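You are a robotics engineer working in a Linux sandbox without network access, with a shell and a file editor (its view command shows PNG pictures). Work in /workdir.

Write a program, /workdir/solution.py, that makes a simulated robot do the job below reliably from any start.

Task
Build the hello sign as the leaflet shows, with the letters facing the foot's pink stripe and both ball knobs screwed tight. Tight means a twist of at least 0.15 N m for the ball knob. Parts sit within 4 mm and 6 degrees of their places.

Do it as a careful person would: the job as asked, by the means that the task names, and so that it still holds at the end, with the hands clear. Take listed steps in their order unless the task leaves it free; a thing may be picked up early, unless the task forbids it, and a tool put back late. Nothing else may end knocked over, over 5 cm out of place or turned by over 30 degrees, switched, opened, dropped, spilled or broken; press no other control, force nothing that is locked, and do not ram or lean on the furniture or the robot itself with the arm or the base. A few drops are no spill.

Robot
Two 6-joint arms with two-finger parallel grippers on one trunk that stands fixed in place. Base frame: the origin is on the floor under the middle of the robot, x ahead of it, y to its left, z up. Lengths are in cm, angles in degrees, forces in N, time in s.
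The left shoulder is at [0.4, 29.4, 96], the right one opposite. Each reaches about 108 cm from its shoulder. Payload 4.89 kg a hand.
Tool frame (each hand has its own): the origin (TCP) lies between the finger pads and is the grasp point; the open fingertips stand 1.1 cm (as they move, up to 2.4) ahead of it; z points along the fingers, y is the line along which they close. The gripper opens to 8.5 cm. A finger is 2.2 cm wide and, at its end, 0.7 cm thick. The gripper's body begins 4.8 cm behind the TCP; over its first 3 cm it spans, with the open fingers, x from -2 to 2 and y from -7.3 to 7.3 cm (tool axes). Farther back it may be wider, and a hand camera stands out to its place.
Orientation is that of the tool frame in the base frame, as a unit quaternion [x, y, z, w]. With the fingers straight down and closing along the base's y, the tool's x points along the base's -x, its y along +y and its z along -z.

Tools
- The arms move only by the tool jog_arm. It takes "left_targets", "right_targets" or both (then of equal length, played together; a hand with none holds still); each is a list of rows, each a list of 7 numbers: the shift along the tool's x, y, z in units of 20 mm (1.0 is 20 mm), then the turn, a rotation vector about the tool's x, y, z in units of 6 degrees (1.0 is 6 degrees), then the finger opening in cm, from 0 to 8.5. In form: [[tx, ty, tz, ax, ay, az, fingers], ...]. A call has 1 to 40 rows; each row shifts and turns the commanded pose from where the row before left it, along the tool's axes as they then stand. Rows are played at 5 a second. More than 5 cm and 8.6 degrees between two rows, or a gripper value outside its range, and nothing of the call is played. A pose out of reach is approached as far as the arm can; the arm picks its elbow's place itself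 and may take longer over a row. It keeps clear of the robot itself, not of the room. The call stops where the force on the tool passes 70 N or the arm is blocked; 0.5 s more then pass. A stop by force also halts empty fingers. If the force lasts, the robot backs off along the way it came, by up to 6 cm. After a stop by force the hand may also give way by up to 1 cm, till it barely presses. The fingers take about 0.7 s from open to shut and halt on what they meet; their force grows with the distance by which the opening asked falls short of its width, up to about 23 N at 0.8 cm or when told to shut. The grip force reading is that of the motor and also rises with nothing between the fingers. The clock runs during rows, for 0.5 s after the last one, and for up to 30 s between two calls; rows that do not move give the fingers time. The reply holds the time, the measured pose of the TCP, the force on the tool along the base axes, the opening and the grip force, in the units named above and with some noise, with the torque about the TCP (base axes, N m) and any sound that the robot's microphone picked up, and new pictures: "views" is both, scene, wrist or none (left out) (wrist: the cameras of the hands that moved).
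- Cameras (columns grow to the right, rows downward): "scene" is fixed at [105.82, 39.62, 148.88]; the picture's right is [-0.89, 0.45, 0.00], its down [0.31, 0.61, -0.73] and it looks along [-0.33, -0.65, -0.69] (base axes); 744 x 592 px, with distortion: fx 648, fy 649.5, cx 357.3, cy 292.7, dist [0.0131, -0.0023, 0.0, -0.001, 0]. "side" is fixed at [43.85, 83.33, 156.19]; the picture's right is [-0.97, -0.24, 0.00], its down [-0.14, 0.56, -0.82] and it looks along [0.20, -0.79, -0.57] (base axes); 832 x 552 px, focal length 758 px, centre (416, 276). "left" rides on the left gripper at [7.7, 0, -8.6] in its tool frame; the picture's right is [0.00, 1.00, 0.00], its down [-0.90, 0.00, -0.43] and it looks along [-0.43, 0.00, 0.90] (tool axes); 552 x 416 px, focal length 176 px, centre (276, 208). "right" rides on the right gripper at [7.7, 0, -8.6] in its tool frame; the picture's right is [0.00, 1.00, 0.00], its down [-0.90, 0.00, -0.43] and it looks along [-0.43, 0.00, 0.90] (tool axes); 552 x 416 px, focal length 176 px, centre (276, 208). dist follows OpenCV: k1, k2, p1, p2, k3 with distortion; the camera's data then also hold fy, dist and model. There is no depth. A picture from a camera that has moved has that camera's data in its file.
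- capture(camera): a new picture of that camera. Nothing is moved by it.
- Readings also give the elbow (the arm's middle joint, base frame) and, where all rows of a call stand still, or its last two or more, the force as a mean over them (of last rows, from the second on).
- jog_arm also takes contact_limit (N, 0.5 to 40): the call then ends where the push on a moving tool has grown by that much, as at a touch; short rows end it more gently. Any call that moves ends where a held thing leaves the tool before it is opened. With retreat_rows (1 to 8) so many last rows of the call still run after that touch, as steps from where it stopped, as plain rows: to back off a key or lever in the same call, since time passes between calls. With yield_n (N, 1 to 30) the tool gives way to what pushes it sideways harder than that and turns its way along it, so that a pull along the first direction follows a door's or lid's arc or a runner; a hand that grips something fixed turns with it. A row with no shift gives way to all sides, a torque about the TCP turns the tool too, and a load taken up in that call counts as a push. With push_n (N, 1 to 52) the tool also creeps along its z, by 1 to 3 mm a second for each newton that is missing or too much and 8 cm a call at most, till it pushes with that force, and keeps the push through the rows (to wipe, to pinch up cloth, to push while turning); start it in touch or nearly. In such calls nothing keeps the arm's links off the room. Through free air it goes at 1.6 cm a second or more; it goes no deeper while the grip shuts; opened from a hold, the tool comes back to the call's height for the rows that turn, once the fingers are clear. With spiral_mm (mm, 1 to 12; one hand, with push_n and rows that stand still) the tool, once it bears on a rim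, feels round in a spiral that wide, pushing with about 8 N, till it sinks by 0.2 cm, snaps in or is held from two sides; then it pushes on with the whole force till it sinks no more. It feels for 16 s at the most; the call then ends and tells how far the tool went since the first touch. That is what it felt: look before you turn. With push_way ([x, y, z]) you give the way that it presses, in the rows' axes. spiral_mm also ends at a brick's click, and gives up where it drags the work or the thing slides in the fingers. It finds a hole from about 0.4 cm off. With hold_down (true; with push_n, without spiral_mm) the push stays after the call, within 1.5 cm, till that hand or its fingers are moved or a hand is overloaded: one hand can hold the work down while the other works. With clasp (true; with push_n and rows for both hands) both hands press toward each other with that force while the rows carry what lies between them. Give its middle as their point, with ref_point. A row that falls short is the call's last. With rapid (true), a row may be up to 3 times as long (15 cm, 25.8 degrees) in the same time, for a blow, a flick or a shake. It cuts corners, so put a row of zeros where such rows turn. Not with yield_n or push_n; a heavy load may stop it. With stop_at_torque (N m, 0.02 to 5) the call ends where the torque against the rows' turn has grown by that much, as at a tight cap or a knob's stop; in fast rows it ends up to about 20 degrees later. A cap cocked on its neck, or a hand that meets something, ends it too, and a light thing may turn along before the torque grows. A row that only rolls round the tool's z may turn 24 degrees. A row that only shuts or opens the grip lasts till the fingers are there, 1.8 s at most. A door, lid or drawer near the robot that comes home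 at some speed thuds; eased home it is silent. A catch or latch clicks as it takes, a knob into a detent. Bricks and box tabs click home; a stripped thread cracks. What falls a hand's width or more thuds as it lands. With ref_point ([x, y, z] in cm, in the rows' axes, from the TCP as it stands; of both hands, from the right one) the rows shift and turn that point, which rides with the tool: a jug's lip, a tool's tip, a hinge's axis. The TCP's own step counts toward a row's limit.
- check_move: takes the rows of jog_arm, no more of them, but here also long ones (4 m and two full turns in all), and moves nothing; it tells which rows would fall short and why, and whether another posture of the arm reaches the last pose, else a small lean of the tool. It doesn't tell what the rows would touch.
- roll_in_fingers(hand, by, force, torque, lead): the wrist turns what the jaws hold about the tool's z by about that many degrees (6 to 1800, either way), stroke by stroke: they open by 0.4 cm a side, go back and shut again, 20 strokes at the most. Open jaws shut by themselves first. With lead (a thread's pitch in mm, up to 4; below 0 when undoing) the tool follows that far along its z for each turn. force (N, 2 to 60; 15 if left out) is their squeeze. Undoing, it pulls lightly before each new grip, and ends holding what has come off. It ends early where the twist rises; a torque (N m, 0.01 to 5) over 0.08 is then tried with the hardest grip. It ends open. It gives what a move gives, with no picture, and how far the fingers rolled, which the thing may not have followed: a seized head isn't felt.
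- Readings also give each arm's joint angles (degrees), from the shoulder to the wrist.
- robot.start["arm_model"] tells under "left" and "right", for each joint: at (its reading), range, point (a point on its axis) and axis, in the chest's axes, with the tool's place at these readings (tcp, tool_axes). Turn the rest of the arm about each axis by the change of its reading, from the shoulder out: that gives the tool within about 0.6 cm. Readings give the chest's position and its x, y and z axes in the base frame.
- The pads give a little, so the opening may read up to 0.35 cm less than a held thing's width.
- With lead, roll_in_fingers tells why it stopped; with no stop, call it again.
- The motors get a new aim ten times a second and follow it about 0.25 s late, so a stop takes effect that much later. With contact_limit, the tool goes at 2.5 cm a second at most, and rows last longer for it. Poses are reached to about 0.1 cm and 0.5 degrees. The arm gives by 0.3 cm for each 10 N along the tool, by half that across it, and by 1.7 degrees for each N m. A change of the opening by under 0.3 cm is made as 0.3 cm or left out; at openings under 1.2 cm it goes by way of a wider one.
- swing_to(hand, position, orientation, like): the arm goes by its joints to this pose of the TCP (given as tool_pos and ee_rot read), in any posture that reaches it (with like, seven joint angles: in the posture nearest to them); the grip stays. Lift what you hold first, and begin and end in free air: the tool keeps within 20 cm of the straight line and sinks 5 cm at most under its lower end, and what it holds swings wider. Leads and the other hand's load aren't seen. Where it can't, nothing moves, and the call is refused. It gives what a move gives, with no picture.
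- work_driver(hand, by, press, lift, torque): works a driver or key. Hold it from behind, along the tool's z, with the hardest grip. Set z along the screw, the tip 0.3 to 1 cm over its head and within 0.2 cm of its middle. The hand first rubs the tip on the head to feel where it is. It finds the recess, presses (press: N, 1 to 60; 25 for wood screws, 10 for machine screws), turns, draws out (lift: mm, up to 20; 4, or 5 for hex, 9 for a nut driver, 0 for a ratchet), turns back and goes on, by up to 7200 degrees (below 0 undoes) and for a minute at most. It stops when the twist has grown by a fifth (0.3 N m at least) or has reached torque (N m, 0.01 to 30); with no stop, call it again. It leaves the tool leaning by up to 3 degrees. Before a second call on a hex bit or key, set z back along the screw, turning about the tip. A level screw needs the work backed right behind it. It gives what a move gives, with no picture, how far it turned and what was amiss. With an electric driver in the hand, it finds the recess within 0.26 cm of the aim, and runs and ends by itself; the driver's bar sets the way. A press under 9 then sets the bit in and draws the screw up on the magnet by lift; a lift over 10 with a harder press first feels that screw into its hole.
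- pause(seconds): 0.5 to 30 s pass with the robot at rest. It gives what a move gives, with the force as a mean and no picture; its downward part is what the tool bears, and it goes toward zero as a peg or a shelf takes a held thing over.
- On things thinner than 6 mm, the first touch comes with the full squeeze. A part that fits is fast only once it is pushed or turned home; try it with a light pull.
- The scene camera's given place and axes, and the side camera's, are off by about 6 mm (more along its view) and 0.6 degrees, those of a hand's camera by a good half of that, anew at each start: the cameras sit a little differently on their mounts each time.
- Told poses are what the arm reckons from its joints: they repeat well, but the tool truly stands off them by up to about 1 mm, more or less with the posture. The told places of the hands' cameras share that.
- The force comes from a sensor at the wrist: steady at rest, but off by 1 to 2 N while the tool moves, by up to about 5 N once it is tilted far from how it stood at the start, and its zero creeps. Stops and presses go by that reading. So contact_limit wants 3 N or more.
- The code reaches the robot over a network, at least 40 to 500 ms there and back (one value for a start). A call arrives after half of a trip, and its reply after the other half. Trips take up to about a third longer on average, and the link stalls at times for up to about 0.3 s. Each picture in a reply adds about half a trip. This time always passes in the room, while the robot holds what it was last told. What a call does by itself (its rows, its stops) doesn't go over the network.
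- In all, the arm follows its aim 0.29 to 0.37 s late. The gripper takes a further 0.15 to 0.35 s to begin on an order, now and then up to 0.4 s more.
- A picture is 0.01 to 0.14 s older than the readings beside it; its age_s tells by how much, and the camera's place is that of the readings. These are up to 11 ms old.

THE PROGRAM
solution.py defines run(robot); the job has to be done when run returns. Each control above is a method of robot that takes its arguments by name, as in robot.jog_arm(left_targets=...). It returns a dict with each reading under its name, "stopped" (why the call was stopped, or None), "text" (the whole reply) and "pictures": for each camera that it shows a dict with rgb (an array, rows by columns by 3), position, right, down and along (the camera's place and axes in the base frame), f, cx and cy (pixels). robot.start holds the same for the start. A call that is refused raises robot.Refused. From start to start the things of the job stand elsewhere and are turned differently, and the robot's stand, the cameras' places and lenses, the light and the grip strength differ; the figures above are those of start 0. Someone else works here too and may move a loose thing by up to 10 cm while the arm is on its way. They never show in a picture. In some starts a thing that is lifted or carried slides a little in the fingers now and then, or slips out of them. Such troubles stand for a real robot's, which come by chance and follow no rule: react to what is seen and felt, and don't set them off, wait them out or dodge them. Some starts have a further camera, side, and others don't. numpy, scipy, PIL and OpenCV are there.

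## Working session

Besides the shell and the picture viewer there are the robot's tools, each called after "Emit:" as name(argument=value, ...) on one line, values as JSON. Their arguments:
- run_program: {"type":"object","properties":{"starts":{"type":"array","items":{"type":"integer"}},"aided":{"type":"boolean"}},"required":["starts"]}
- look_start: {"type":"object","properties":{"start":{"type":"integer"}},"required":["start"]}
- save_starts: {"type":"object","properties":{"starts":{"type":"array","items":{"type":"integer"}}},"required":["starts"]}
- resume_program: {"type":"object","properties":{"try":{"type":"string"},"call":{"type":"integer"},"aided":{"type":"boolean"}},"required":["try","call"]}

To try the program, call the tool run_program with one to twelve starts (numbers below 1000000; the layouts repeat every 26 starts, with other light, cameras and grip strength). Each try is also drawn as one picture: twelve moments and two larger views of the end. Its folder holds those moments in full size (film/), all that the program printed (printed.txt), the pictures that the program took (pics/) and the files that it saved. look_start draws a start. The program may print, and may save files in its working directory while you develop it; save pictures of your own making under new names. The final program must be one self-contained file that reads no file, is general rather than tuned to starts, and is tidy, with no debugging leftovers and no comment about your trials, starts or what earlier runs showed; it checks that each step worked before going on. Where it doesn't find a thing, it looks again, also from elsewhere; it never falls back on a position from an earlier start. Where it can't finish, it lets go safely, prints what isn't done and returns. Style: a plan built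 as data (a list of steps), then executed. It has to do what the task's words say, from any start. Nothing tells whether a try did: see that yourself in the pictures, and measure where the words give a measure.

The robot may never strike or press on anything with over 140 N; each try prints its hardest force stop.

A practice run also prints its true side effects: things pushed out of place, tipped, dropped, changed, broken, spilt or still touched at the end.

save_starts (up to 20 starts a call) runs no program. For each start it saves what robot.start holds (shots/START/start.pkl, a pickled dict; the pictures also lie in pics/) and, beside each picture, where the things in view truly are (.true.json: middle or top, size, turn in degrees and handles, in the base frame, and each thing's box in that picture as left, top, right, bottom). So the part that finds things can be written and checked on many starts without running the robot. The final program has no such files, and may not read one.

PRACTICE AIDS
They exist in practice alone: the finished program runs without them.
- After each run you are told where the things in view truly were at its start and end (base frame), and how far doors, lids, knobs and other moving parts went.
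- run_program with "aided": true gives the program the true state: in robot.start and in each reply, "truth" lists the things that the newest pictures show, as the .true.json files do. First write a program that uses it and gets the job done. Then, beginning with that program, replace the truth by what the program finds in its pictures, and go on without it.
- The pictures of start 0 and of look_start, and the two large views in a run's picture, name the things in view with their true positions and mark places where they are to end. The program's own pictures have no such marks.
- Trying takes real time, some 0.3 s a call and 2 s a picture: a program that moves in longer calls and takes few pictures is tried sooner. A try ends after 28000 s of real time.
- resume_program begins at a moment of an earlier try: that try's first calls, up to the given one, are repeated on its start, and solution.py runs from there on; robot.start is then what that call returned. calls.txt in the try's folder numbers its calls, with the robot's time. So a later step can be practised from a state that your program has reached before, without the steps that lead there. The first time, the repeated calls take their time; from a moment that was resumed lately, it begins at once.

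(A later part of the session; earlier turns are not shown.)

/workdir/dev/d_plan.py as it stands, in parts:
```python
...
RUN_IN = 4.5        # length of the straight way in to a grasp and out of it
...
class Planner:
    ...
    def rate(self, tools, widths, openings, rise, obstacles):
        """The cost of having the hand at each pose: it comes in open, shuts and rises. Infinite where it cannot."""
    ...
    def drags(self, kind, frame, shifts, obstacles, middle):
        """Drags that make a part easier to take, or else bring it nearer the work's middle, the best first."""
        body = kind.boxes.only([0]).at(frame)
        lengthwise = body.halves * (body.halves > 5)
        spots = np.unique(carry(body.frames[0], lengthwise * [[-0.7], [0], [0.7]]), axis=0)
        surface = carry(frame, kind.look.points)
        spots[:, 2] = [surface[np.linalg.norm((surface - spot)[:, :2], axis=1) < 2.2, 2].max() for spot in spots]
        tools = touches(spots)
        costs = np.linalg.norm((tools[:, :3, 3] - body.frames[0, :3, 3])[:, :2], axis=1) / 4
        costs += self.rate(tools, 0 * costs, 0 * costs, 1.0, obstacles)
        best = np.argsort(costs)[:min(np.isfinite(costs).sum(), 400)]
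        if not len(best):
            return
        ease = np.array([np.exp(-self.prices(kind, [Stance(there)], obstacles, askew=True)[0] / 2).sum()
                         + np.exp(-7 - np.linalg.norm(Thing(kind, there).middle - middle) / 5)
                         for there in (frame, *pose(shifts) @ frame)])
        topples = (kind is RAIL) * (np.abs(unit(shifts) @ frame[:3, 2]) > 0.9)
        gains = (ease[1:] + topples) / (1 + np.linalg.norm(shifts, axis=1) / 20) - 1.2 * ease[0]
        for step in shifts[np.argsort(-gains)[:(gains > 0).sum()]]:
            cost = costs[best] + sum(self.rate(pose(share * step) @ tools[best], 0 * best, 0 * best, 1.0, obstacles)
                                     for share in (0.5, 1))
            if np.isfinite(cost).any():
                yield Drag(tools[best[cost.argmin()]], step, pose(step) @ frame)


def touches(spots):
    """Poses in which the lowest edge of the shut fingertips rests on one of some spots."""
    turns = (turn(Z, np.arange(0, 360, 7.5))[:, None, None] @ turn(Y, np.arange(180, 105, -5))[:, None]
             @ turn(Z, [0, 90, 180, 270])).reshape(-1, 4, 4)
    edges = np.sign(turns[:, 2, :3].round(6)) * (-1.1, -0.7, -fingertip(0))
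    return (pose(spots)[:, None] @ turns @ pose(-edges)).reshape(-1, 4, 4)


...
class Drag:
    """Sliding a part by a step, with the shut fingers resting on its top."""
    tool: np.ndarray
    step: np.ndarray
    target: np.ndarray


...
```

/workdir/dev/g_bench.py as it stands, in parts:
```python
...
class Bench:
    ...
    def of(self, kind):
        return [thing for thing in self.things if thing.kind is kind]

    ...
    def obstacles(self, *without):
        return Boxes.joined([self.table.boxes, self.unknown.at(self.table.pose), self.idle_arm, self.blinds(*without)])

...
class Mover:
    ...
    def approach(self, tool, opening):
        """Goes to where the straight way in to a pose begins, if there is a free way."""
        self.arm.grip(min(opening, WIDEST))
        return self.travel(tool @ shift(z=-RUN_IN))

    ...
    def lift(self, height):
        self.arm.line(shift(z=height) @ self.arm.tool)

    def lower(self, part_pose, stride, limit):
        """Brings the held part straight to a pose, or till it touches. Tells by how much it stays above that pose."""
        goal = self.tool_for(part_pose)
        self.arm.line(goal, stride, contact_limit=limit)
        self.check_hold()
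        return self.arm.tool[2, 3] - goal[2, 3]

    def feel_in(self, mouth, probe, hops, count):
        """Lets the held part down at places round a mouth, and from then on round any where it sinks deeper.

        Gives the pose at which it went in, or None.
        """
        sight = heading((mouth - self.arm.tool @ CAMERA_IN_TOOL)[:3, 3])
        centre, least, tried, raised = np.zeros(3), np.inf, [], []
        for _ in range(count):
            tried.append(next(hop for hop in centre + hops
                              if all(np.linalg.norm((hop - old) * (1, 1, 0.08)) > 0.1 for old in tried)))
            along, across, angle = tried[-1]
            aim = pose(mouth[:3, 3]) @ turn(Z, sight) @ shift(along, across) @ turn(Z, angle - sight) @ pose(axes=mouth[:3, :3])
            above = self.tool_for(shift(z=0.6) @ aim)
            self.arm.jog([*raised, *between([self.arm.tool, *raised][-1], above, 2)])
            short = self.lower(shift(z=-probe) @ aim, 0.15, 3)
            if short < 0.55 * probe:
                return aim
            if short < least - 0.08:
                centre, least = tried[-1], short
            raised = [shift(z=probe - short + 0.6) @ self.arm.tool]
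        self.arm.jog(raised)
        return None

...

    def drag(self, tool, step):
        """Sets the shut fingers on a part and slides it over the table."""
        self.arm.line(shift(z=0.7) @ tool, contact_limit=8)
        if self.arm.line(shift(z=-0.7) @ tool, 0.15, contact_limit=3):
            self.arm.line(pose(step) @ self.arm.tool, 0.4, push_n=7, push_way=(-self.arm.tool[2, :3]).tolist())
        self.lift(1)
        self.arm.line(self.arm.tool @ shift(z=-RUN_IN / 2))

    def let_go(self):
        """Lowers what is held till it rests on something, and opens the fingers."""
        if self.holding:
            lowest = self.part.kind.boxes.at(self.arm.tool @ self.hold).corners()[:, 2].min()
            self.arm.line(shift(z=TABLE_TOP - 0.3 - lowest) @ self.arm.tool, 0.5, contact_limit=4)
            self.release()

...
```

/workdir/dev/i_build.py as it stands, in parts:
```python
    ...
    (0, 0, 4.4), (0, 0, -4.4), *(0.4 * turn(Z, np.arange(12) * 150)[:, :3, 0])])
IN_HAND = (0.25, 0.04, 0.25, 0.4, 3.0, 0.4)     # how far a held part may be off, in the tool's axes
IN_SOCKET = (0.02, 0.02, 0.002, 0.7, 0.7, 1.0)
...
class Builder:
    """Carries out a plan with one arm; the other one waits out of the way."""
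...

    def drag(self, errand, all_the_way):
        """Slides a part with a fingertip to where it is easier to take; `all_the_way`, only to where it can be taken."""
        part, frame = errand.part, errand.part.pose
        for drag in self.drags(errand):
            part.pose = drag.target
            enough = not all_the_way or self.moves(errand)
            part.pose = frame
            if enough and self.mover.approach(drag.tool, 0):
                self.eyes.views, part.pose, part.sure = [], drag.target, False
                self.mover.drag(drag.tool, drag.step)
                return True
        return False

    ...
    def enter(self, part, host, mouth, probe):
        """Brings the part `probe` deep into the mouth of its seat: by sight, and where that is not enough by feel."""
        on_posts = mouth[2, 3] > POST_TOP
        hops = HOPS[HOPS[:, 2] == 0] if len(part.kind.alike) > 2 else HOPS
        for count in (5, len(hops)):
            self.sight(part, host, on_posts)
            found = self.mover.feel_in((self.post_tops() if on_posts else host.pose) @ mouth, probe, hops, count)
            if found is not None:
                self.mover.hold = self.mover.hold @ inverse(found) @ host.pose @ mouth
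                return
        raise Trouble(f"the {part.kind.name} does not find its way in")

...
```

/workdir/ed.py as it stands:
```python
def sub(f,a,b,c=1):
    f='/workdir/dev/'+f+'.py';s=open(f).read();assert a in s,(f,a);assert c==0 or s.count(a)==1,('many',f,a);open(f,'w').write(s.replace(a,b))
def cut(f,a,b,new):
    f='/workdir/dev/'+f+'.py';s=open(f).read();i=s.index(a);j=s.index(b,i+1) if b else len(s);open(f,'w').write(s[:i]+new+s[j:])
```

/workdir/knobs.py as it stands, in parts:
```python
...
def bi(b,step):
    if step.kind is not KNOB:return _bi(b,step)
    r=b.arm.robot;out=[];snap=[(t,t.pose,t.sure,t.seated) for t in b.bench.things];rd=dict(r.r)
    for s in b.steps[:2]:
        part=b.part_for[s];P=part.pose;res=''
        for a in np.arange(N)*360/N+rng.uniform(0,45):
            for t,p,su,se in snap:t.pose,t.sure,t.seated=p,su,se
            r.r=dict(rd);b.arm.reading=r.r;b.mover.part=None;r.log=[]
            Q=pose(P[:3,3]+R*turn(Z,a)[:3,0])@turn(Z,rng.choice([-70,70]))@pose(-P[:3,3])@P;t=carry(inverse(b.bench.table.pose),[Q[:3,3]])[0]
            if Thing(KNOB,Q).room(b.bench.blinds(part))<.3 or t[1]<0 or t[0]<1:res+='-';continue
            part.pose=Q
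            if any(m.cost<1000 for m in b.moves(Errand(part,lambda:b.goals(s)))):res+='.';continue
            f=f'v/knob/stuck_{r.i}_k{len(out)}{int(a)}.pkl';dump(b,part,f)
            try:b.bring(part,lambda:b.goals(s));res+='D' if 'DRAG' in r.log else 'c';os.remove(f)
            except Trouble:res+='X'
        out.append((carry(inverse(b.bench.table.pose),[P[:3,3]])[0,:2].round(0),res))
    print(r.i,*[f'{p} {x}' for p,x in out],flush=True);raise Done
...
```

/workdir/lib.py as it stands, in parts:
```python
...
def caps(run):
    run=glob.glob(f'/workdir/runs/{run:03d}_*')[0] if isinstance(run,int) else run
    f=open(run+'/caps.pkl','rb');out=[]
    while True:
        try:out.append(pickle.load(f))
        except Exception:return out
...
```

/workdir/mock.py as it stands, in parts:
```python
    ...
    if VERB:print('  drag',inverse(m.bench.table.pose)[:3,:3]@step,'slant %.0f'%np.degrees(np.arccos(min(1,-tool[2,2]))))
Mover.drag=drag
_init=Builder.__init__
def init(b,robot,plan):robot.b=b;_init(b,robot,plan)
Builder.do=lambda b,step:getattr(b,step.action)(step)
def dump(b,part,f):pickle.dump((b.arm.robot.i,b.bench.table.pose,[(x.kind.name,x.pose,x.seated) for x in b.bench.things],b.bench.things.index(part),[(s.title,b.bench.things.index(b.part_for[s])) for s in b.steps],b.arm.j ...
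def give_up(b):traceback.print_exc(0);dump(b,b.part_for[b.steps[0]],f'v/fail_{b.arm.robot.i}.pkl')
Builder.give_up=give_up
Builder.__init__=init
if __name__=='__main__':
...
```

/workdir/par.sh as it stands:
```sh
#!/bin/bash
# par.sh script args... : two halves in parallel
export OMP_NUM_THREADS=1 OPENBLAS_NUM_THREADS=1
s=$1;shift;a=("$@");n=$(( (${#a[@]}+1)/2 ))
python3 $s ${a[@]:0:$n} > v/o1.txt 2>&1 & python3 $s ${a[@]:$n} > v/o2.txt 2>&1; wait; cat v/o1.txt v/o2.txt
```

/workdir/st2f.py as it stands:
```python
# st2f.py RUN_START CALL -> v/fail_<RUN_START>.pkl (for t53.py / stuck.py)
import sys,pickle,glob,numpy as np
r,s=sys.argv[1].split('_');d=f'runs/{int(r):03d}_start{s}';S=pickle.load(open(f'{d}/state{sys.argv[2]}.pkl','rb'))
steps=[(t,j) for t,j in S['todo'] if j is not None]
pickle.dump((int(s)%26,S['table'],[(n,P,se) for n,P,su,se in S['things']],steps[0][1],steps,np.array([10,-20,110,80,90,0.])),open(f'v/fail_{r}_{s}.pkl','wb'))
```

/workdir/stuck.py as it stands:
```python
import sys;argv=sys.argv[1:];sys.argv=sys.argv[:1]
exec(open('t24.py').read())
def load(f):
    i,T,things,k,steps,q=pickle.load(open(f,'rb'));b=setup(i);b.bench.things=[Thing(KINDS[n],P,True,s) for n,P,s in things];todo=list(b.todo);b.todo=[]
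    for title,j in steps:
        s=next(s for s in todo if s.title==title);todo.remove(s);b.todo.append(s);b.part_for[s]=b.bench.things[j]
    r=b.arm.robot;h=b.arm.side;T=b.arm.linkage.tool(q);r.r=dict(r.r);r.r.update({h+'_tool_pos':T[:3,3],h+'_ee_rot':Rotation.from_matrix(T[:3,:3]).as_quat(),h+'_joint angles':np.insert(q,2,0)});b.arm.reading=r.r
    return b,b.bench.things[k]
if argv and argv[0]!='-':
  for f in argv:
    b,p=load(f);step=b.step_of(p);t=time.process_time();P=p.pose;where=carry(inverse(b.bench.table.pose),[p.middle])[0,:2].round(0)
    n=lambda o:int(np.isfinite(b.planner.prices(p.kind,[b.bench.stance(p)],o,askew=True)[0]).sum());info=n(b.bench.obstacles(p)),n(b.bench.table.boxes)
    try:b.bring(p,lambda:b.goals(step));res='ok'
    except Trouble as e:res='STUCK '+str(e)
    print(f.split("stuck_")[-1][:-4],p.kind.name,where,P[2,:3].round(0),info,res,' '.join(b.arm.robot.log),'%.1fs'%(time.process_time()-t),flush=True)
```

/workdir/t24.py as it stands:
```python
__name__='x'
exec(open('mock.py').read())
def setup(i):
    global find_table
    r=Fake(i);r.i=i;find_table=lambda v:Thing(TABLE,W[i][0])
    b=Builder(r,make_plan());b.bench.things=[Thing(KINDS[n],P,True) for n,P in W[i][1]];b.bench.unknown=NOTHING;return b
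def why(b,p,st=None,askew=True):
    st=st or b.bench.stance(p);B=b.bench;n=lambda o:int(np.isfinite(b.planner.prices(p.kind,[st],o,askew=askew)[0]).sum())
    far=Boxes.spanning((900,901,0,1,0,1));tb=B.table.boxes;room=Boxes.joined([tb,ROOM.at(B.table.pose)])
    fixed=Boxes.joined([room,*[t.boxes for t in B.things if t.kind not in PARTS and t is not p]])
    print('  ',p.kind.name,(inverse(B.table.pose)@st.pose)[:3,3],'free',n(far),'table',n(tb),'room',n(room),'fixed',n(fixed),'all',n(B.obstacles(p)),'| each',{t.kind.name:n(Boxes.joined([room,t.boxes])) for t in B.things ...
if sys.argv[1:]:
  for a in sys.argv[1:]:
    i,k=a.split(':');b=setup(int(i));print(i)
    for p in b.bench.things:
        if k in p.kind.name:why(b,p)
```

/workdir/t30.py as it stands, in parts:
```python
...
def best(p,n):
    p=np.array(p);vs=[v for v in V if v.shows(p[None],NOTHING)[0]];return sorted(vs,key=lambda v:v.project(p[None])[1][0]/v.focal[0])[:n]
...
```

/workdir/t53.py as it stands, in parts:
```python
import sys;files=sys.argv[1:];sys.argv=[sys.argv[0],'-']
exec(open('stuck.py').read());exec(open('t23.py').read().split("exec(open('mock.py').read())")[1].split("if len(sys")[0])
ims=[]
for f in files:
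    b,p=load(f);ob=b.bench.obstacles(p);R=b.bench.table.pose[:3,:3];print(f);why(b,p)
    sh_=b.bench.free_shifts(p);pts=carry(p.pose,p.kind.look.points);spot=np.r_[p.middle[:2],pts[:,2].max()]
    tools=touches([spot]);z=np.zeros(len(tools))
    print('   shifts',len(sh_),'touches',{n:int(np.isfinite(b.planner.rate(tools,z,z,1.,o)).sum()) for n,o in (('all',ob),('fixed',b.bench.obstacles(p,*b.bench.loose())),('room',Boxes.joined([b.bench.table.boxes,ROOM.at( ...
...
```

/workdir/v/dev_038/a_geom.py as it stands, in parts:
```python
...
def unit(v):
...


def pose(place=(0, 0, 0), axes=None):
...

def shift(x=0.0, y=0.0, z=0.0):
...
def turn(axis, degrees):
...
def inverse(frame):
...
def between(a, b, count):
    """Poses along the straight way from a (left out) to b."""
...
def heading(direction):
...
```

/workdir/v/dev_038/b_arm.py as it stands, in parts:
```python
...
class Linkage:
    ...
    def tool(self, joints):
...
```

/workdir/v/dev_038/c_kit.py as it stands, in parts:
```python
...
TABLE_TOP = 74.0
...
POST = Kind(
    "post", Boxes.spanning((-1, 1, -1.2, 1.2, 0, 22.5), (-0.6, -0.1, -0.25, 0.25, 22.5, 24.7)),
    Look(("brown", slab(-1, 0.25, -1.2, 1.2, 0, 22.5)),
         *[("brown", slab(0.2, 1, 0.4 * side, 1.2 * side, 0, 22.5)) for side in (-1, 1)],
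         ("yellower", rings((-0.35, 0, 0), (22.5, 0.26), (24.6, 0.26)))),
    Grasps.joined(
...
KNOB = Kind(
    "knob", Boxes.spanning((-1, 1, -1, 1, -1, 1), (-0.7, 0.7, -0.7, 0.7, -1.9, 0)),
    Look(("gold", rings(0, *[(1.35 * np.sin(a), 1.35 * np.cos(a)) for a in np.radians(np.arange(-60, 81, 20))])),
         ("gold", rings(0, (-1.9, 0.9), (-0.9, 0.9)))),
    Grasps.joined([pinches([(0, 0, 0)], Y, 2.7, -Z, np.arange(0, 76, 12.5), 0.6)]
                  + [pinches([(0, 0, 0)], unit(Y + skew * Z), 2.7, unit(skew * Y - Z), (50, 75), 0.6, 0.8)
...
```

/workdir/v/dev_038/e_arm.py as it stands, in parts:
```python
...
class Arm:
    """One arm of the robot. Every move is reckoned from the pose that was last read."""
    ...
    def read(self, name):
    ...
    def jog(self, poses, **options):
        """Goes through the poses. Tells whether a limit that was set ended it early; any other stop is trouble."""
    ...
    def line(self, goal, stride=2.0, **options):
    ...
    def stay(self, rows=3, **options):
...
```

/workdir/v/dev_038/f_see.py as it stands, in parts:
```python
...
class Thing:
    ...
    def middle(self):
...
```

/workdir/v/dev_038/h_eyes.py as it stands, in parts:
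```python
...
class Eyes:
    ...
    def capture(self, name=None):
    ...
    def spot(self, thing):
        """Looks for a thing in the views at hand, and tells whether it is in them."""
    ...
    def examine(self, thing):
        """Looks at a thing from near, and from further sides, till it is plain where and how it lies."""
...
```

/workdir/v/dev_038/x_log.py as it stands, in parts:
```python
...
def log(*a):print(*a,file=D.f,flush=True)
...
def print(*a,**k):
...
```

```bash
cd /workdir && cat v/o1.txt v/o2.txt; cat > hops.py <<'E'
import sys,glob,collections,re
H=collections.defaultdict(list)
for d in sorted(sum((glob.glob(f'runs/{int(r):03d}_*') for r in sys.argv[1:]),[])):
    cur=None
    for l in open(d+'/log.txt'):
        if l.startswith('CARRY'):
            m=re.match(r'CARRY (\d+) (.*) (last|host|table) cost',l);cur=[m[2].split()[0] if 'tulip' not in m[2] else 'tulip',0]
            if m[3]!='table':H[cur[0]].append(cur)
        elif 'lower<feel_in' in l and cur:cur[1]+=1
for k,v in H.items():print(k,[x[1] for x in v])
E
python3 hops.py 33 35 36 37 38; cat mkr.py dev/x_resume.py | cut -c1-260
```

```text
0 [18. 15.] ........ [16. 24.] ........
13 [27. 18.] ........ [10. 44.] ........
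post [0, 0, 0, 0, 0, 0, 1, 0, 1, 1, 1, 0, 0, 6, 1, 1, 12, 1, 1, 0, 12, 18, 28, 1, 1, 1, 1, 1, 1]
letter [0, 0, 0, 0, 0, 0, 0, 0, 0, 0, 0, 1, 1, 1, 1, 1, 1, 1, 1, 1, 1, 1, 1, 1, 1, 1, 1, 1, 1, 1, 1, 1, 1, 1, 1, 1, 1]
rail [0, 1, 1, 1, 1, 1]
knob [0, 0, 0, 1, 1, 1, 1, 1, 4, 1, 1, 1]
heart [0, 1, 0, 0, 1, 1, 1]
tulip [0, 0, 1, 1, 1, 2, 2, 2, 2, 1, 7, 7, 2, 4, 2, 1, 1]
foot [0, 0]
import sys,glob,pickle,base64,os
run=glob.glob(f'/workdir/runs/{int(sys.argv[1]):03d}_start{sys.argv[2]}')[0];S=pickle.load(open(f'{run}/state{sys.argv[3]}.pkl','rb'))
st=pickle.load(open(run+'/start.pkl','rb'));S['model']=st['arm_model']
open('dev/x_resume.py','w').write('''
import base64
S=pickle.loads(base64.b64decode(%r))
KINDS={k.name:k for k in (*PARTS,FOOT,BLOCK,HOLDER,LEAFLET)}
find_table=lambda v:Thing(TABLE,S['table'])
first_views=lambda *a:None
@wrap(Builder,'__init__')
def w_resume(old,b,robot,plan):
    robot.start=dict(robot.start,arm_model=S['model']);old(b,robot,plan);D.n=%s
    b.bench.things=[Thing(KINDS[k],P,s,z) for k,P,s,z in S['things']];b.bench.unknown=NOTHING;b.bench.idle_arm=Boxes(*S['idle'])
    for k,e in S['errors'].items():b.eyes.cameras[k].error=e
    left=list(plan);b.todo=[]
    for title,i in S['todo'][::-1]:
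        s=next(s for s in left[::-1] if s.title==title);left.remove(s);b.todo.insert(0,s)
        if i is not None:b.part_for[s]=b.bench.things[i]
'''%(base64.b64encode(pickle.dumps(S)),sys.argv[3]))
os.system('./mkd.sh x_log.py x_resume.py');print(os.path.basename(run))

import base64
S=pickle.loads(base64.b64decode(b'gASVpS0AAAAAAAB9lCiMBXRhYmxllIwWbnVtcHkuX2NvcmUubXVsdGlhcnJheZSMDF9yZWNvbnN0cnVjdJSTlIwFbnVtcHmUjAduZGFycmF5lJOUSwCFlEMBYpSHlFKUKEsBSwRLBIaUaAWMBWR0eXBllJOUjAJmOJSJiIeUUpQoSwOMATyUTk5OSv////9K/////0sAdJRiiUOAL8q05P//7z/zrm4k/0
KINDS={k.name:k for k in (*PARTS,FOOT,BLOCK,HOLDER,LEAFLET)}
find_table=lambda v:Thing(TABLE,S['table'])
first_views=lambda *a:None
@wrap(Builder,'__init__')
def w_resume(old,b,robot,plan):
    robot.start=dict(robot.start,arm_model=S['model']);old(b,robot,plan);D.n=615
    b.bench.things=[Thing(KINDS[k],P,s,z) for k,P,s,z in S['things']];b.bench.unknown=NOTHING;b.bench.idle_arm=Boxes(*S['idle'])
    for k,e in S['errors'].items():b.eyes.cameras[k].error=e
    left=list(plan);b.todo=[]
    for title,i in S['todo'][::-1]:
        s=next(s for s in left[::-1] if s.title==title);left.remove(s);b.todo.insert(0,s)
        if i is not None:b.part_for[s]=b.bench.things[i]
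```

```bash
cd /workdir && cat > dev/x_t2.py <<'E'
import pickle,base64
np.set_printoptions(precision=2,suppress=True,linewidth=200)
S=pickle.loads(base64.b64decode(%r))
def run(robot):
    robot.start=dict(robot.start,arm_model=S['model']);a=Arm(robot,'right');a.opening=0
    hold=S['hold'];ref=S['foot']@shift(-4,0,4)@S['rot'];down=lambda:(-a.tool[2,:3]).tolist()
    T=lambda P:P@inverse(hold)
    def aim(dx,dy,da):return pose(ref[:3,3]+(dx,dy,0))@turn(Z,da)@pose(axes=ref[:3,:3])
    def depth():return ref[2,3]-(a.tool@hold)[2,3]
    def truth():
        r=robot.capture(camera='right');return [(t['centre'],t['yaw'],t['tilt']) for t in r['truth'] if t['name']=='sign foot' or t['name']=='grooved post' and t['centre'][2]>80]
    def trial(mode,off):
        nonlocal ref
        P=aim(*off);a.jog([shift(z=max(depth(),0)+.6)@a.tool,*between(shift(z=max(depth(),0)+.6)@a.tool,T(shift(z=.6)@P),2)])
        a.line(T(shift(z=-.8)@P),.15,contact_limit=8 if mode=='hard' else 3);d1=depth()
        if d1<.4 and mode in('wig','wig8'):
            c=a.tool@hold;c=pose(c[:3,3]);rows=[c@turn(Z,w)@inverse(c)@a.tool for w in (0,0,.7,1.4,2.1,2.8,2.1,1.4,.7,0,-.7,-1.4,-2.1,-2.8,-2.1,-1.4,-.7,0,0)]
            a.jog(rows,push_n=4 if mode=='wig' else 8,push_way=down())
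        if d1<.4 and mode=='yield':a.stay(8,push_n=6,push_way=down(),yield_n=1.5)
        if d1<.4 and mode=='push':a.stay(8,push_n=8,push_way=down())
        d=depth();now=a.tool@hold
        print(mode,off,'%%.2f %%.2f'%%(d1,d),'IN' if d>.45 else '--',np.round(a.read('contact_force'),1),(now-ref)[:2,3],'%%.1f'%%((heading(now[:3,0])-heading(ref[:3,0])+180)%%360-180),*(truth() if d>.45 else []),flush=True)
        if d>.45 and d1<.45:
            ref=aim(*(now-ref)[:2,3],(heading(now[:3,0])-heading(ref[:3,0])+180)%%360-180)
        return d>.45
    print(truth(),ref[:3,3])
    for w in (0,.7,-.7,1.4,-1.4,2.1,-2.1,2.8,-2.8):trial('soft',(0,0,w))
    for w in (0,.7,-.7,1.4,-1.4):trial('hard',(0,0,w))
    for m in ('push','yield','wig','wig8'):
        for off in ((0,0,0),(.12,0,1.5),(0,-.12,-1.5),(-.12,.1,0),(0,0,2.5)):trial(m,off)
E
python3 - <<'E'
import os;os.chdir('/workdir')
exec(open('lib.py').read());import base64
c=[c for c in caps('runs/038_start24') if c['n']==128][0] if 0 else None
f=open('runs/038_start24/caps.pkl','rb')
while 1:
    c=pickle.load(f)
    if c['n']==127:break
foot=[P for n,P,s in c['things'] if n=='foot'][0];hold=c['held'][1];rot=pose(axes=(inverse(foot)@c['tool']@hold)[:3,:3].round())
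print(rot,(inverse(foot)@c['tool']@hold)[:3,3])
S=dict(model=pickle.load(open('runs/038_start24/start.pkl','rb'))['arm_model'],hold=hold,foot=foot,rot=rot)
s=open('dev/x_t2.py').read()%base64.b64encode(pickle.dumps(S));open('dev/x_t2b.py','w').write(s)
E
./mk.sh a_geom.py b_arm.py c_kit.py d_plan.py e_arm.py x_t2b.py; sed -n 126,129p runs/038_start24/calls.txt | cut -c1-100
```

```text
[[-1. -0. -0.  0.]
 [ 0. -1. -0.  0.]
 [-0. -0.  1.  0.]
 [ 0.  0.  0.  1.]] [-4.03 -0.01  4.59]
126 337.1 s jog_arm
127 337.3 s capture
128 337.5 s capture
129 338.8 s jog_arm
```

Emit:
resume_program(try="038_start24", call=128, aided=true)

```text
start 24: the program ran to its end; ended at 514 s after 105 calls; force stops 0; side effects: sg post0 is still touched; picture: runs/039_start24/film.png
truly, at the start (base frame, cm): sign foot middle [84.4, -20.1, 76.0], turned -92.0 degrees; grooved post middle [97.4, -0.9, 75.2], turned -179.0 degrees; grooved post middle [100.1, -37.8, 75.2], turned -2.0 degrees; letter tile middle [73.2, -24.7, 75.9], turned 150.0 degrees; letter tile middle [72.9, 9.9, 75.9], turned 42.0 degrees; letter tile middle [82.0, 0.1, 76.9], turned -127.0 degrees; letter tile middle [74.8, -15.2, 75.9], turned 121.0 degrees; letter tile middle [103.0, -0.4, 75.9], turned -62.0 degrees; top rail middle [94.5, -34.2, 74.6], turned -79.0 degrees; heart topper middle [73.1, -48.5, 78.3], turned -84.0 degrees; wooden tulip middle [72.7, -42.8, 82.3], turned -84.0 degrees; wooden tulip middle [71.3, -31.9, 79.8], turned -84.0 degrees; wooden tulip middle [71.9, -37.5, 81.1], turned -84.0 degrees; ball knob middle [84.5, -54.9, 75.3], turned 156.0 degrees; ball knob middle [85.7, -39.0, 75.3], turned 14.0 degrees; tile holder middle [82.5, 1.0, 75.1],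 turned -90.0 degrees
truly, at the end (base frame, cm): sign foot middle [84.4, -20.1, 76.0], turned -92.0 degrees; grooved post middle [85.1, -16.1, 89.1], turned 89.0 degrees; grooved post middle [100.1, -37.8, 75.2], turned -2.0 degrees; letter tile middle [73.2, -24.7, 75.9], turned 150.0 degrees; letter tile middle [72.9, 9.9, 75.9], turned 42.0 degrees; letter tile middle [82.0, 0.1, 76.9], turned -127.0 degrees; letter tile middle [74.8, -15.2, 75.9], turned 121.0 degrees; letter tile middle [76.0, -8.6, 75.9], turned -30.0 degrees; top rail middle [94.5, -34.2, 74.6], turned -79.0 degrees; heart topper middle [73.1, -48.5, 78.3], turned -84.0 degrees; wooden tulip middle [72.7, -42.8, 82.3], turned -84.0 degrees; wooden tulip middle [71.3, -31.9, 79.8], turned -84.0 degrees; wooden tulip middle [71.9, -37.5, 81.1], turned -84.0 degrees; ball knob middle [84.5, -54.9, 75.3], turned 156.0 degrees; ball knob middle [85.7, -39.0, 75.3], turned 14.0 degrees; tile holder middle [82.5, 1.0, 75.1], turned -90.0 degrees
  1.3] [ 0.01 -0.01] -1.2 ([84.4, -20.1, 76.0], -92.0, 0) ([84.7, -16.0, 89.4], 87.0, 1)
push (0, 0, 0) 0.74 0.74 IN [-2.1  0.5  0.4] [ 0.04 -0.02] -0.0 ([84.4, -20.1, 76.0], -92.0, 0) ([84.8, -16.1, 89.5], 88.0, 1)
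push (0.12, 0, 1.5) 0.12 0.90 IN [-2.7  0.7  1.3] [ 0.1 -0. ] 1.4 ([84.4, -20.1, 76.0], -92.0, 0) ([84.9, -16.1, 89.4], 89.0, 2)
push (0, -0.12, -1.5) -0.04 0.53 IN [-2.9  3.   2.3] [ 0.   -0.03] -1.3 ([84.4, -20.1, 76.0], -92.0, 0) ([84.9, -16.2, 89.7], 88.0, 2)
push (-0.12, 0.1, 0) 0.18 1.09 IN [ 0.3 -0.2  2.8] [-0.03  0.05] 0.1 ([84.4, -20.1, 76.0], -92.0, 0) ([84.7, -16.1, 89.2], 88.0, 1)
push (0, 0, 2.5) 0.17 0.17 -- [-3.7 -0.6  7.6] [-0.05 -0.03] 2.3
yield (0, 0, 0) 0.80 0.80 IN [-2.6  0.1  1.5] [ 0.02 -0.01] -0.3 ([84.4, -20.1, 76.0], -92.0, 0) ([84.9, -16.1, 89.5], 88.0, 2)
yield (0.12, 0, 1.5) -0.08 0.22 -- [-5.4  0.   5.6] [ 0.03 -0.01] 1.6
yield (0, -0.12, -1.5) 0.18 0.73 IN [-3.9  0.5  1.6] [ 0.02 -0.03] -1.3 ([84.4, -20.1, 76.0], -92.0, 0) ([84.9, -16.1, 89.5], 87.0, 2)
yield (-0.12, 0.1, 0) 0.03 0.02 -- [-2.4 -0.1  4.9] [-0.07  0.12] -0.1
yield (0, 0, 2.5) 0.82 0.82 IN [-3.1  0.   1.5] [0.02 0.02] 2.4 ([84.4, -20.1, 76.0], -92.0, 0) ([84.9, -16.1, 89.4], 89.0, 2)
wig (0, 0, 0) 0.71 0.71 IN [-2.5 -0.4  2. ] [0.01 0.01] -0.1 ([84.4, -20.1, 76.0], -92.0, 0) ([84.9, -16.1, 89.5], 87.0, 2)
wig (0.12, 0, 1.5) 0.08 0.58 IN [-2.3  0.   1.4] [0.12 0.01] 1.6 ([84.4, -20.1, 76.0], -92.0, 0) ([85.1, -16.1, 89.7], 89.0, 3)
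wig (0, -0.12, -1.5) 0.20 0.47 IN [-2.2  1.3  1.7] [-0.01 -0.08] -1.6 ([84.4, -20.1, 76.0], -92.0, 0) ([85.1, -16.2, 89.8], 89.0, 3)
wig (-0.12, 0.1, 0) 0.76 0.76 IN [-3.1 -0.3  1.4] [-0.03  0.09] 0.1 ([84.4, -20.1, 76.0], -92.0, 0) ([85.1, -16.2, 89.5], 88.0, 3)
wig (0, 0, 2.5) 0.18 0.63 IN [-2.7  1.5  2.1] [0.02 0.07] 2.2 ([84.4, -20.1, 76.0], -92.0, 0) ([85.1, -16.2, 89.6], 89.0, 3)
wig8 (0, 0, 0) 0.45 0.45 IN [-1.9 -1.   0.9] [-0.02  0.  ] -0.1 ([84.4, -20.1, 76.0], -92.0, 0) ([85.2, -16.1, 89.8], 89.0, 3)
wig8 (0.12, 0, 1.5) 0.09 1.13 IN [-5.2  1.1  7.1] [0.11 0.04] 1.0 ([84.4, -20.1, 76.0], -92.0, 0) ([85.2, -16.1, 89.1], 88.0, 4)
wig8 (0, -0.12, -1.5) 0.14 1.15 IN [-3.6  0.7  7.2] [ 0.03 -0.11] -1.6 ([84.4, -20.1, 76.0], -92.0, 0) ([85.2, -16.2, 89.1], 89.0, 3)
wig8 (-0.12, 0.1, 0) 0.15 1.37 IN [-3.2 -0.1  5.2] [-0.07  0.07] -0.2 ([84.4, -20.1, 76.0], -92.0, 0) ([85.0, -16.1, 88.9], 89.0, 3)
wig8 (0, 0, 2.5) 0.22 1.22 IN [-2.8  0.5  6.6] [ 0.02 -0.03] 1.9 ([84.4, -20.1, 76.0], -92.0, 0) ([85.1, -16.1, 89.1], 89.0, 3)
```

```bash
cd /workdir && head -17 runs/039_start24/printed.txt | cut -c1-150;  cat v/o1.txt v/o2.txt
```

```text
[([84.4, -20.1, 76.0], -92.0, 0), ([84.6, -16.0, 90.8], 86.0, 0)] [ 84.61 -16.09  78.  ]
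soft (0, 0, 0) -0.02 -0.02 -- [-3.2 -0.4  0.7] [ 0.06 -0.04] -0.1
soft (0, 0, 0.7) 0.18 0.18 -- [-3.   1.7  0.7] [-0.06 -0.02] 0.9
soft (0, 0, -0.7) 0.00 0.00 -- [-2.8  0.5  1.7] [0.04 0.01] -0.8
soft (0, 0, 1.4) 0.09 0.09 -- [-2.9 -0.6  1.5] [-0.04 -0.04] 1.3
soft (0, 0, -1.4) 0.15 0.15 -- [-3.1  0.1  1.4] [-0.05 -0.  ] -1.1
soft (0, 0, 2.1) 0.06 0.06 -- [-2.8  0.8  1.3] [ 0.02 -0.06] 2.2
soft (0, 0, -2.1) 0.18 0.18 -- [-2.4 -0.2  2.1] [-0.03 -0.  ] -1.8
soft (0, 0, 2.8) 0.15 0.15 -- [-2.7 -0.6  1.6] [-0.02  0.02] 2.7
soft (0, 0, -2.8) 0.10 0.10 -- [-2.8 -0.9  2. ] [-0.02 -0.  ] -2.8
hard (0, 0, 0) 0.86 0.86 IN [-2.7 -0.2  1.5] [-0.02 -0.04] -0.2 ([84.4, -20.1, 76.0], -92.0, 0) ([84.7, -16.1, 89.4], 88.0, 1)
hard (0, 0, 0.7) 0.71 0.71 IN [-4.9 -0.4  2.8] [-0.  0.] 0.7 ([84.4, -20.1, 76.0], -92.0, 0) ([84.7, -16.1, 89.5], 89.0, 1)
hard (0, 0, -0.7) 0.77 0.77 IN [-2.6  0.3  1.6] [-0.01  0.01] -0.8 ([84.4, -20.1, 76.0], -92.0, 0) ([84.7, -16.1, 89.5], 87.0, 1)
hard (0, 0, 1.4) 0.69 0.69 IN [-4.2 -0.6  2.6] [0.01 0.02] 1.2 ([84.4, -20.1, 76.0], -92.0, 0) ([84.7, -16.1, 89.5], 89.0, 1)
hard (0, 0, -1.4) 0.80 0.80 IN [-1.8  0.3  1.3] [ 0.01 -0.01] -1.2 ([84.4, -20.1, 76.0], -92.0, 0) ([84.7, -16.0, 89.4], 87.0, 1)
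push (0, 0, 0) 0.74 0.74 IN [-2.1  0.5  0.4] [ 0.04 -0.02] -0.0 ([84.4, -20.1, 76.0], -92.0, 0) ([84.8, -16.1, 89.5], 88.0, 1)
push (0.12, 0, 1.5) 0.12 0.90 IN [-2.7  0.7  1.3] [ 0.1 -0. ] 1.4 ([84.4, -20.1, 76.0], -92.0, 0) ([84.9, -16.1, 89.4], 89.0, 2)
0 [18. 15.] ........ [16. 24.] ........
1 [ 9. 42.] ........ [30. 26.] ....-...
2 [3. 4.] D-.---.c [24. 13.] ........
3 [ 5. 44.] ........ [17. 15.] ........
4 [26.  9.] ........ [19. 27.] --......
5 [34. 40.] ........ [13.  4.] ....-..c
6 [ 3. 20.] -..--..- [24. 24.] .--.....
7 [20.  6.] ........ [28. 11.] ........
8 [ 2. 21.] ..---... [22. 19.] ........
9 [ 1. 16.] .-----.. [19. 27.] ........
10 [20.  3.] DD.D.--D [14. 14.] ........
13 [27. 18.] ........ [10. 44.] ........
14 [16. 16.] ........ [ 8. 50.] .....--D
15 [18. 25.] ........ [12. 35.] ........
16 [ 5. 41.] ........ [18.  8.] ....D...
17 [12. 46.] ........ [24. 18.] ........
18 [17.  3.] ....D... [34. 41.] ........
19 [30. 51.] ..-..... [18. 24.] ........
20 [27. 20.] ........ [25. 49.] .....D-.
21 [20.  3.] D....D-- [26. 11.] ........
```

```bash
cd /workdir; ls runs/038_start24/state*; python3 - <<'E'
from ed import *
sub('g_bench','''    def feel_in(self, mouth, probe, hops, count):''','''    def feel_in(self, mouth, probe, hops, count, push):''')
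sub('g_bench','''self.lower(shift(z=-probe) @ aim, 0.15, 3)''','''self.lower(shift(z=-probe) @ aim, 0.15, push)''')
sub('i_build','''        for count in (5, len(hops)):
''','''        for count, push in FIRM_ROUNDS if part.kind is POST else GENTLE_ROUNDS:
''')
sub('i_build','''@ mouth, probe, hops, count)''','''@ mouth, probe, hops, count, push)''')
sub('i_build','''IN_HAND = (''','''GENTLE_ROUNDS = ((5, 3), (19, 4))                   # hops after each look, and the push that ends one (N)
FIRM_ROUNDS = ((1, 3), (3, 8), (5, 8), (19, 6))
IN_HAND = (''')
cut('g_bench','    def drag(self','    def let_go','''    def drag(self, tool, step):
        """Presses the shut fingers on a part and slides it over the table."""
        self.arm.line(shift(z=0.7) @ tool, contact_limit=8)
        if self.arm.line(shift(z=-0.7) @ tool, 0.15, contact_limit=3):
            start = self.arm.tool
            way = between(start, pose(step) @ start, int(np.linalg.norm(step) / 0.4) + 2)
            self.arm.jog([start] * 5 + list(way), push_n=7, push_way=(-start[2, :3]).tolist())
        self.lift(1)
        self.arm.line(self.arm.tool @ shift(z=-RUN_IN / 2))

''')
E
cat > dev/x_t3.py <<'E'

def tests(b,_):
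    part=min(b.bench.of(KNOB),key=lambda k:np.linalg.norm(k.middle-(85,-39,75)));b.eyes.views=[];b.eyes.examine(part)
    home=part.middle.copy()
    for rel,length,back in [(90,2,0),(0,2,0),(180,2,0),(90,3,.6),(0,3,.6),(180,3,.6),(90,4,1.9),(0,4,1.9),(180,4,2.3),(45,2,0),(135,2,0),(90,5,0)]:
        neck=-unit(part.pose[:3,2]*(1,1,0));opts=[]
        for s in (1,-1):
            d=turn(Z,s*rel)[:3,:3]@neck;spot=part.middle+1.35*Z-back*d
            if back>1:spot[2]=TABLE_TOP+.9
            T=touches([spot]);z=np.zeros(len(T));ob=b.bench.obstacles(part)
            c=b.planner.rate(T,z,z,1.,ob)+b.planner.rate(pose(length*d)@T,z,z,1.,ob)+20*np.linalg.norm(T[:,:3,2]-(unit(-Z-.8*d) if back<1 else -Z),axis=1)
            opts.append((c.min()+np.linalg.norm(part.middle+d-home),d,T[c.argmin()]))
        c,d,T=min(opts,key=lambda o:o[0])
        if not np.isfinite(c) or not b.mover.approach(T,0):log('SKIP',rel);continue
        was=part.middle.copy();b.eyes.views=[];part.sure=False
        if back>1:
            b.arm.line(T,contact_limit=8);b.arm.line(pose(length*d)@T,.4);b.mover.lift(3)
        else:b.mover.drag(T,length*d)
        part.pose=pose(d)@part.pose;b.eyes.examine(part);m=part.middle-was
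        log('KDRAG rel',rel,'len',length,'back',back,'slant %.0f lean.d %.2f'%(np.degrees(np.arccos(-T[2,2])),-T[:3,2]@d),'along %.2f across %.2f'%(m@d,np.cross(d,m)[2]),'neck turned %.0f'%((heading(-part.pose[:3,2])-heading(neck)+180)%360-180))
    raise SystemExit
Builder.build_in=tests
Builder.set_foot=Builder.lay_out=lambda *a:None
_r2=run
def run(robot):
    with contextlib.suppress(SystemExit):_r2(robot)
E
```

```text
runs/038_start24/state235.pkl
runs/038_start24/state290.pkl
runs/038_start24/state313.pkl
runs/038_start24/state339.pkl
runs/038_start24/state362.pkl
runs/038_start24/state384.pkl
runs/038_start24/state407.pkl
runs/038_start24/state427.pkl
runs/038_start24/state495.pkl
runs/038_start24/state50.pkl
runs/038_start24/state545.pkl
runs/038_start24/state587.pkl
runs/038_start24/state623.pkl
runs/038_start24/state651.pkl
runs/038_start24/state679.pkl
runs/038_start24/state680.pkl
runs/038_start24/state76.pkl
```

```bash
cd /workdir && sed -i "s#os.system('./mkd.sh x_log.py x_resume.py')#os.system('./mkd.sh x_log.py x_resume.py '+' '.join(sys.argv[4:]))#" mkr.py && python3 mkr.py 38 24 76 x_t3.py && python3 -m py_compile solution.py && cat v/o1.txt v/o2.txt | grep -v "\.\.\.\.\.\.\.\. .* \.\.\.\.\.\.\.\.$" | tail -22 | grep "^1[12]\|^2[2-5]"
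```

```text
038_start24
11 [29. 31.] ..D--... [34. 38.] ........
```

Emit:
resume_program(try="038_start24", call=76, aided=true)

```text
start 24: the program ran to its end; ended at 719 s after 210 calls; force stops 0; side effects: none; picture: runs/040_start24/film.png
truly, at the start (base frame, cm): sign foot middle [84.4, -20.1, 76.0], turned -92.0 degrees; grooved post middle [97.4, -0.9, 75.2], turned -179.0 degrees; grooved post middle [100.1, -37.8, 75.2], turned -2.0 degrees; letter tile middle [73.2, -24.7, 75.9], turned 150.0 degrees; letter tile middle [72.9, 9.9, 75.9], turned 42.0 degrees; letter tile middle [82.0, 0.1, 76.9], turned -127.0 degrees; letter tile middle [74.8, -15.2, 75.9], turned 121.0 degrees; letter tile middle [103.0, -0.4, 75.9], turned -62.0 degrees; top rail middle [94.5, -34.2, 74.6], turned -79.0 degrees; heart topper middle [73.1, -48.5, 78.3], turned -84.0 degrees; wooden tulip middle [72.7, -42.8, 82.3], turned -84.0 degrees; wooden tulip middle [71.3, -31.9, 79.8], turned -84.0 degrees; wooden tulip middle [71.9, -37.5, 81.1], turned -84.0 degrees; ball knob middle [84.5, -54.9, 75.3], turned 156.0 degrees; ball knob middle [85.7, -39.0, 75.3], turned 14.0 degrees; tile holder middle [82.5, 1.0, 75.1], turned -90.0 degrees
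truly, at the end (base frame, cm): sign foot middle [84.4, -20.1, 76.0], turned -92.0 degrees; grooved post middle [97.4, -0.9, 75.2], turned -179.0 degrees; grooved post middle [100.1, -37.8, 75.2], turned -2.0 degrees; letter tile middle [73.2, -24.7, 75.9], turned 150.0 degrees; letter tile middle [72.9, 9.9, 75.9], turned 42.0 degrees; letter tile middle [82.0, 0.1, 76.9], turned -127.0 degrees; letter tile middle [74.8, -15.2, 75.9], turned 121.0 degrees; letter tile middle [76.0, -8.6, 75.9], turned -30.0 degrees; top rail middle [94.5, -34.2, 74.6], turned -79.0 degrees; heart topper middle [73.1, -48.5, 78.3], turned -84.0 degrees; wooden tulip middle [72.7, -42.8, 82.3], turned -84.0 degrees; wooden tulip middle [71.3, -31.9, 79.8], turned -84.0 degrees; wooden tulip middle [71.9, -37.5, 81.1], turned -84.0 degrees; ball knob middle [84.5, -54.9, 75.3], turned 156.0 degrees; ball knob middle [84.1, -36.5, 75.3], turned 110.0 degrees; tulip block middle [72.2, -40.3, 75.6], turned -84.0 degrees
```

```bash
cd /workdir && grep "KDRAG\|SKIP\|PRINT" runs/040_start24/log.txt; cat v/o1.txt v/o2.txt | grep "^1[12]\|^2[2-5]"
```

```text
KDRAG rel 90 len 2 back 0 slant 40 lean.d 0.64 along -0.05 across 0.02 neck turned -3
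KDRAG rel 0 len 2 back 0 slant 20 lean.d 0.34 along 0.03 across -0.38 neck turned 5
KDRAG rel 180 len 2 back 0 slant 20 lean.d 0.31 along 1.21 across -0.03 neck turned -18
KDRAG rel 90 len 3 back 0.6 slant 40 lean.d 0.64 along 1.54 across -0.13 neck turned 27
KDRAG rel 0 len 3 back 0.6 slant 25 lean.d 0.40 along 2.63 across 1.84 neck turned -6
KDRAG rel 180 len 3 back 0.6 slant 20 lean.d 0.34 along 1.15 across 0.11 neck turned -24
KDRAG rel 90 len 4 back 1.9 slant 0 lean.d -0.00 along 4.63 across 0.56 neck turned 23
KDRAG rel 0 len 4 back 1.9 slant 0 lean.d 0.00 along 3.69 across 1.35 neck turned -7
KDRAG rel 180 len 4 back 2.3 slant 0 lean.d -0.00 along 4.95 across -0.20 neck turned -2
KDRAG rel 45 len 2 back 0 slant 35 lean.d 0.57 along 0.78 across 0.16 neck turned -3
KDRAG rel 135 len 2 back 0 slant 35 lean.d 0.56 along 0.39 across -0.53 neck turned 3
KDRAG rel 90 len 5 back 0 slant 40 lean.d 0.64 along 1.04 across -0.14 neck turned -12
11 [29. 31.] ..D--... [34. 38.] ........
12 [36.  7.] D...D..D [ 5. 11.] D.......
22 [28. 18.] ........ [7. 5.] .D-..DDD
23 [ 6. 37.] ........ [ 5. 13.] ........
24 [19.  3.] .....DD. [20. 19.] ........
25 [23. 22.] ........ [ 5. 41.] ........
```

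```bash
cd /workdir; python3 - <<'E'
from ed import *
cut('d_plan','''            cost = costs[best] + sum(''','''

def touches''','''            start, stroke = np.outer((-0.6, 3), unit(step)) if kind is KNOB else (0 * step, step)    # a knob is rolled
            cost = costs[best] + sum(self.rate(pose(start + share * stroke) @ tools[best], 0 * best, 0 * best, 1.0,
                                               obstacles) for share in (0, 0.5, 1))
            if np.isfinite(cost).any():
                yield Drag(pose(start) @ tools[best[cost.argmin()]], stroke, pose(step) @ frame)
''')
sub('d_plan','''    """Sliding a part by a step, with the shut fingers resting on its top."""
    tool: np.ndarray
    step: np.ndarray''','''    """A stroke of the shut fingers that slides a part toward a target."""
    tool: np.ndarray
    stroke: np.ndarray''')
sub('i_build','drag.tool, drag.step','drag.tool, drag.stroke')
sub('g_bench','''    def drag(self, tool, step):''','''    def drag(self, tool, stroke):''')
sub('g_bench','''pose(step) @ start, int(np.linalg.norm(step) / 0.4) + 2)''','''pose(stroke) @ start, int(np.linalg.norm(stroke) / 0.4) + 2)''')
s=open('mock.py').read()
s=s.replace("Mover.drag=drag\n","""Mover.drag=drag
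_bd=Builder.drag
def bdrag(b,e,a):
    P=e.part.pose;r=_bd(b,e,a)
    if r and e.part.kind is KNOB:e.part.pose=pose(1.3*unit((e.part.pose-P)[:3,3]))@P
    return r
Builder.drag=bdrag
""");open('mock.py','w').write(s)
s=open('knobs.py').read().replace(";os.remove(f)","");open('knobs.py','w').write(s)
E
python3 stuck.py v/hard/stuck_38_10.pkl; time ./par.sh knobs.py 10 22 21 12 24 2
```

```text
38_10 knob [21.  1.] [ 1. -0.  0.] (0, 65) ok red^ DRAG DRAG knob~ knob 25.0s
10 [20.  3.] DDD..-DD [14. 14.] ........
22 [28. 18.] ...D.... [7. 5.] ..--...D
21 [20.  3.] -....D-- [26. 11.] D.......
12 [36.  7.] D..DDDDD [ 5. 11.] .......-
24 [19.  3.] ....DD.. [20. 19.] ........
2 [3. 4.] D-.---.X [24. 13.] ........
real	5m27.860s
user	9m38.150s
sys	0m32.028s
```

```bash
cd /workdir && ls v/knob/stuck_2_*; python3 t53.py $(ls -t v/knob/stuck_2_* | head -2) $(ls -t v/knob/stuck_12_* | head -1) $(ls -t v/knob/stuck_22_* | head -1) | cut -c1-220
```

```text
v/knob/stuck_2_k01.pkl
v/knob/stuck_2_k0316.pkl
v/knob/stuck_2_k0316.pkl
   knob [4.67 2.29 1.27] free 104 table 61 room 10 fixed 5 all 0 | each {'heart': 4, 'tulip block': 5, 'red tulip': 2}Traceback (most recent call last):
  File "/workdir/t53.py", line 8, in <module>
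    print('   shifts',len(sh_),'touches',{n:int(np.isfinite(b.planner.rate(tools,z,z,1.,o)).sum()) for n,o in (('all',ob),('fixed',b.bench.obstacles(p,*b.bench.loose())),('room',Boxes.joined([b.bench.table.boxes,ROOM.at(b.bench.table.pose)])),('table',b.bench.table.boxes))},'drags',[(s@R).round() for s,t in itertools.islice(b.planner.drags(p.kind,p.pose,sh_,ob,b.bench.place(20,40)),3)])
                                                                                                                                                                                                                                                                                                              ^^^
TypeError: cannot unpack non-iterable Drag object
```

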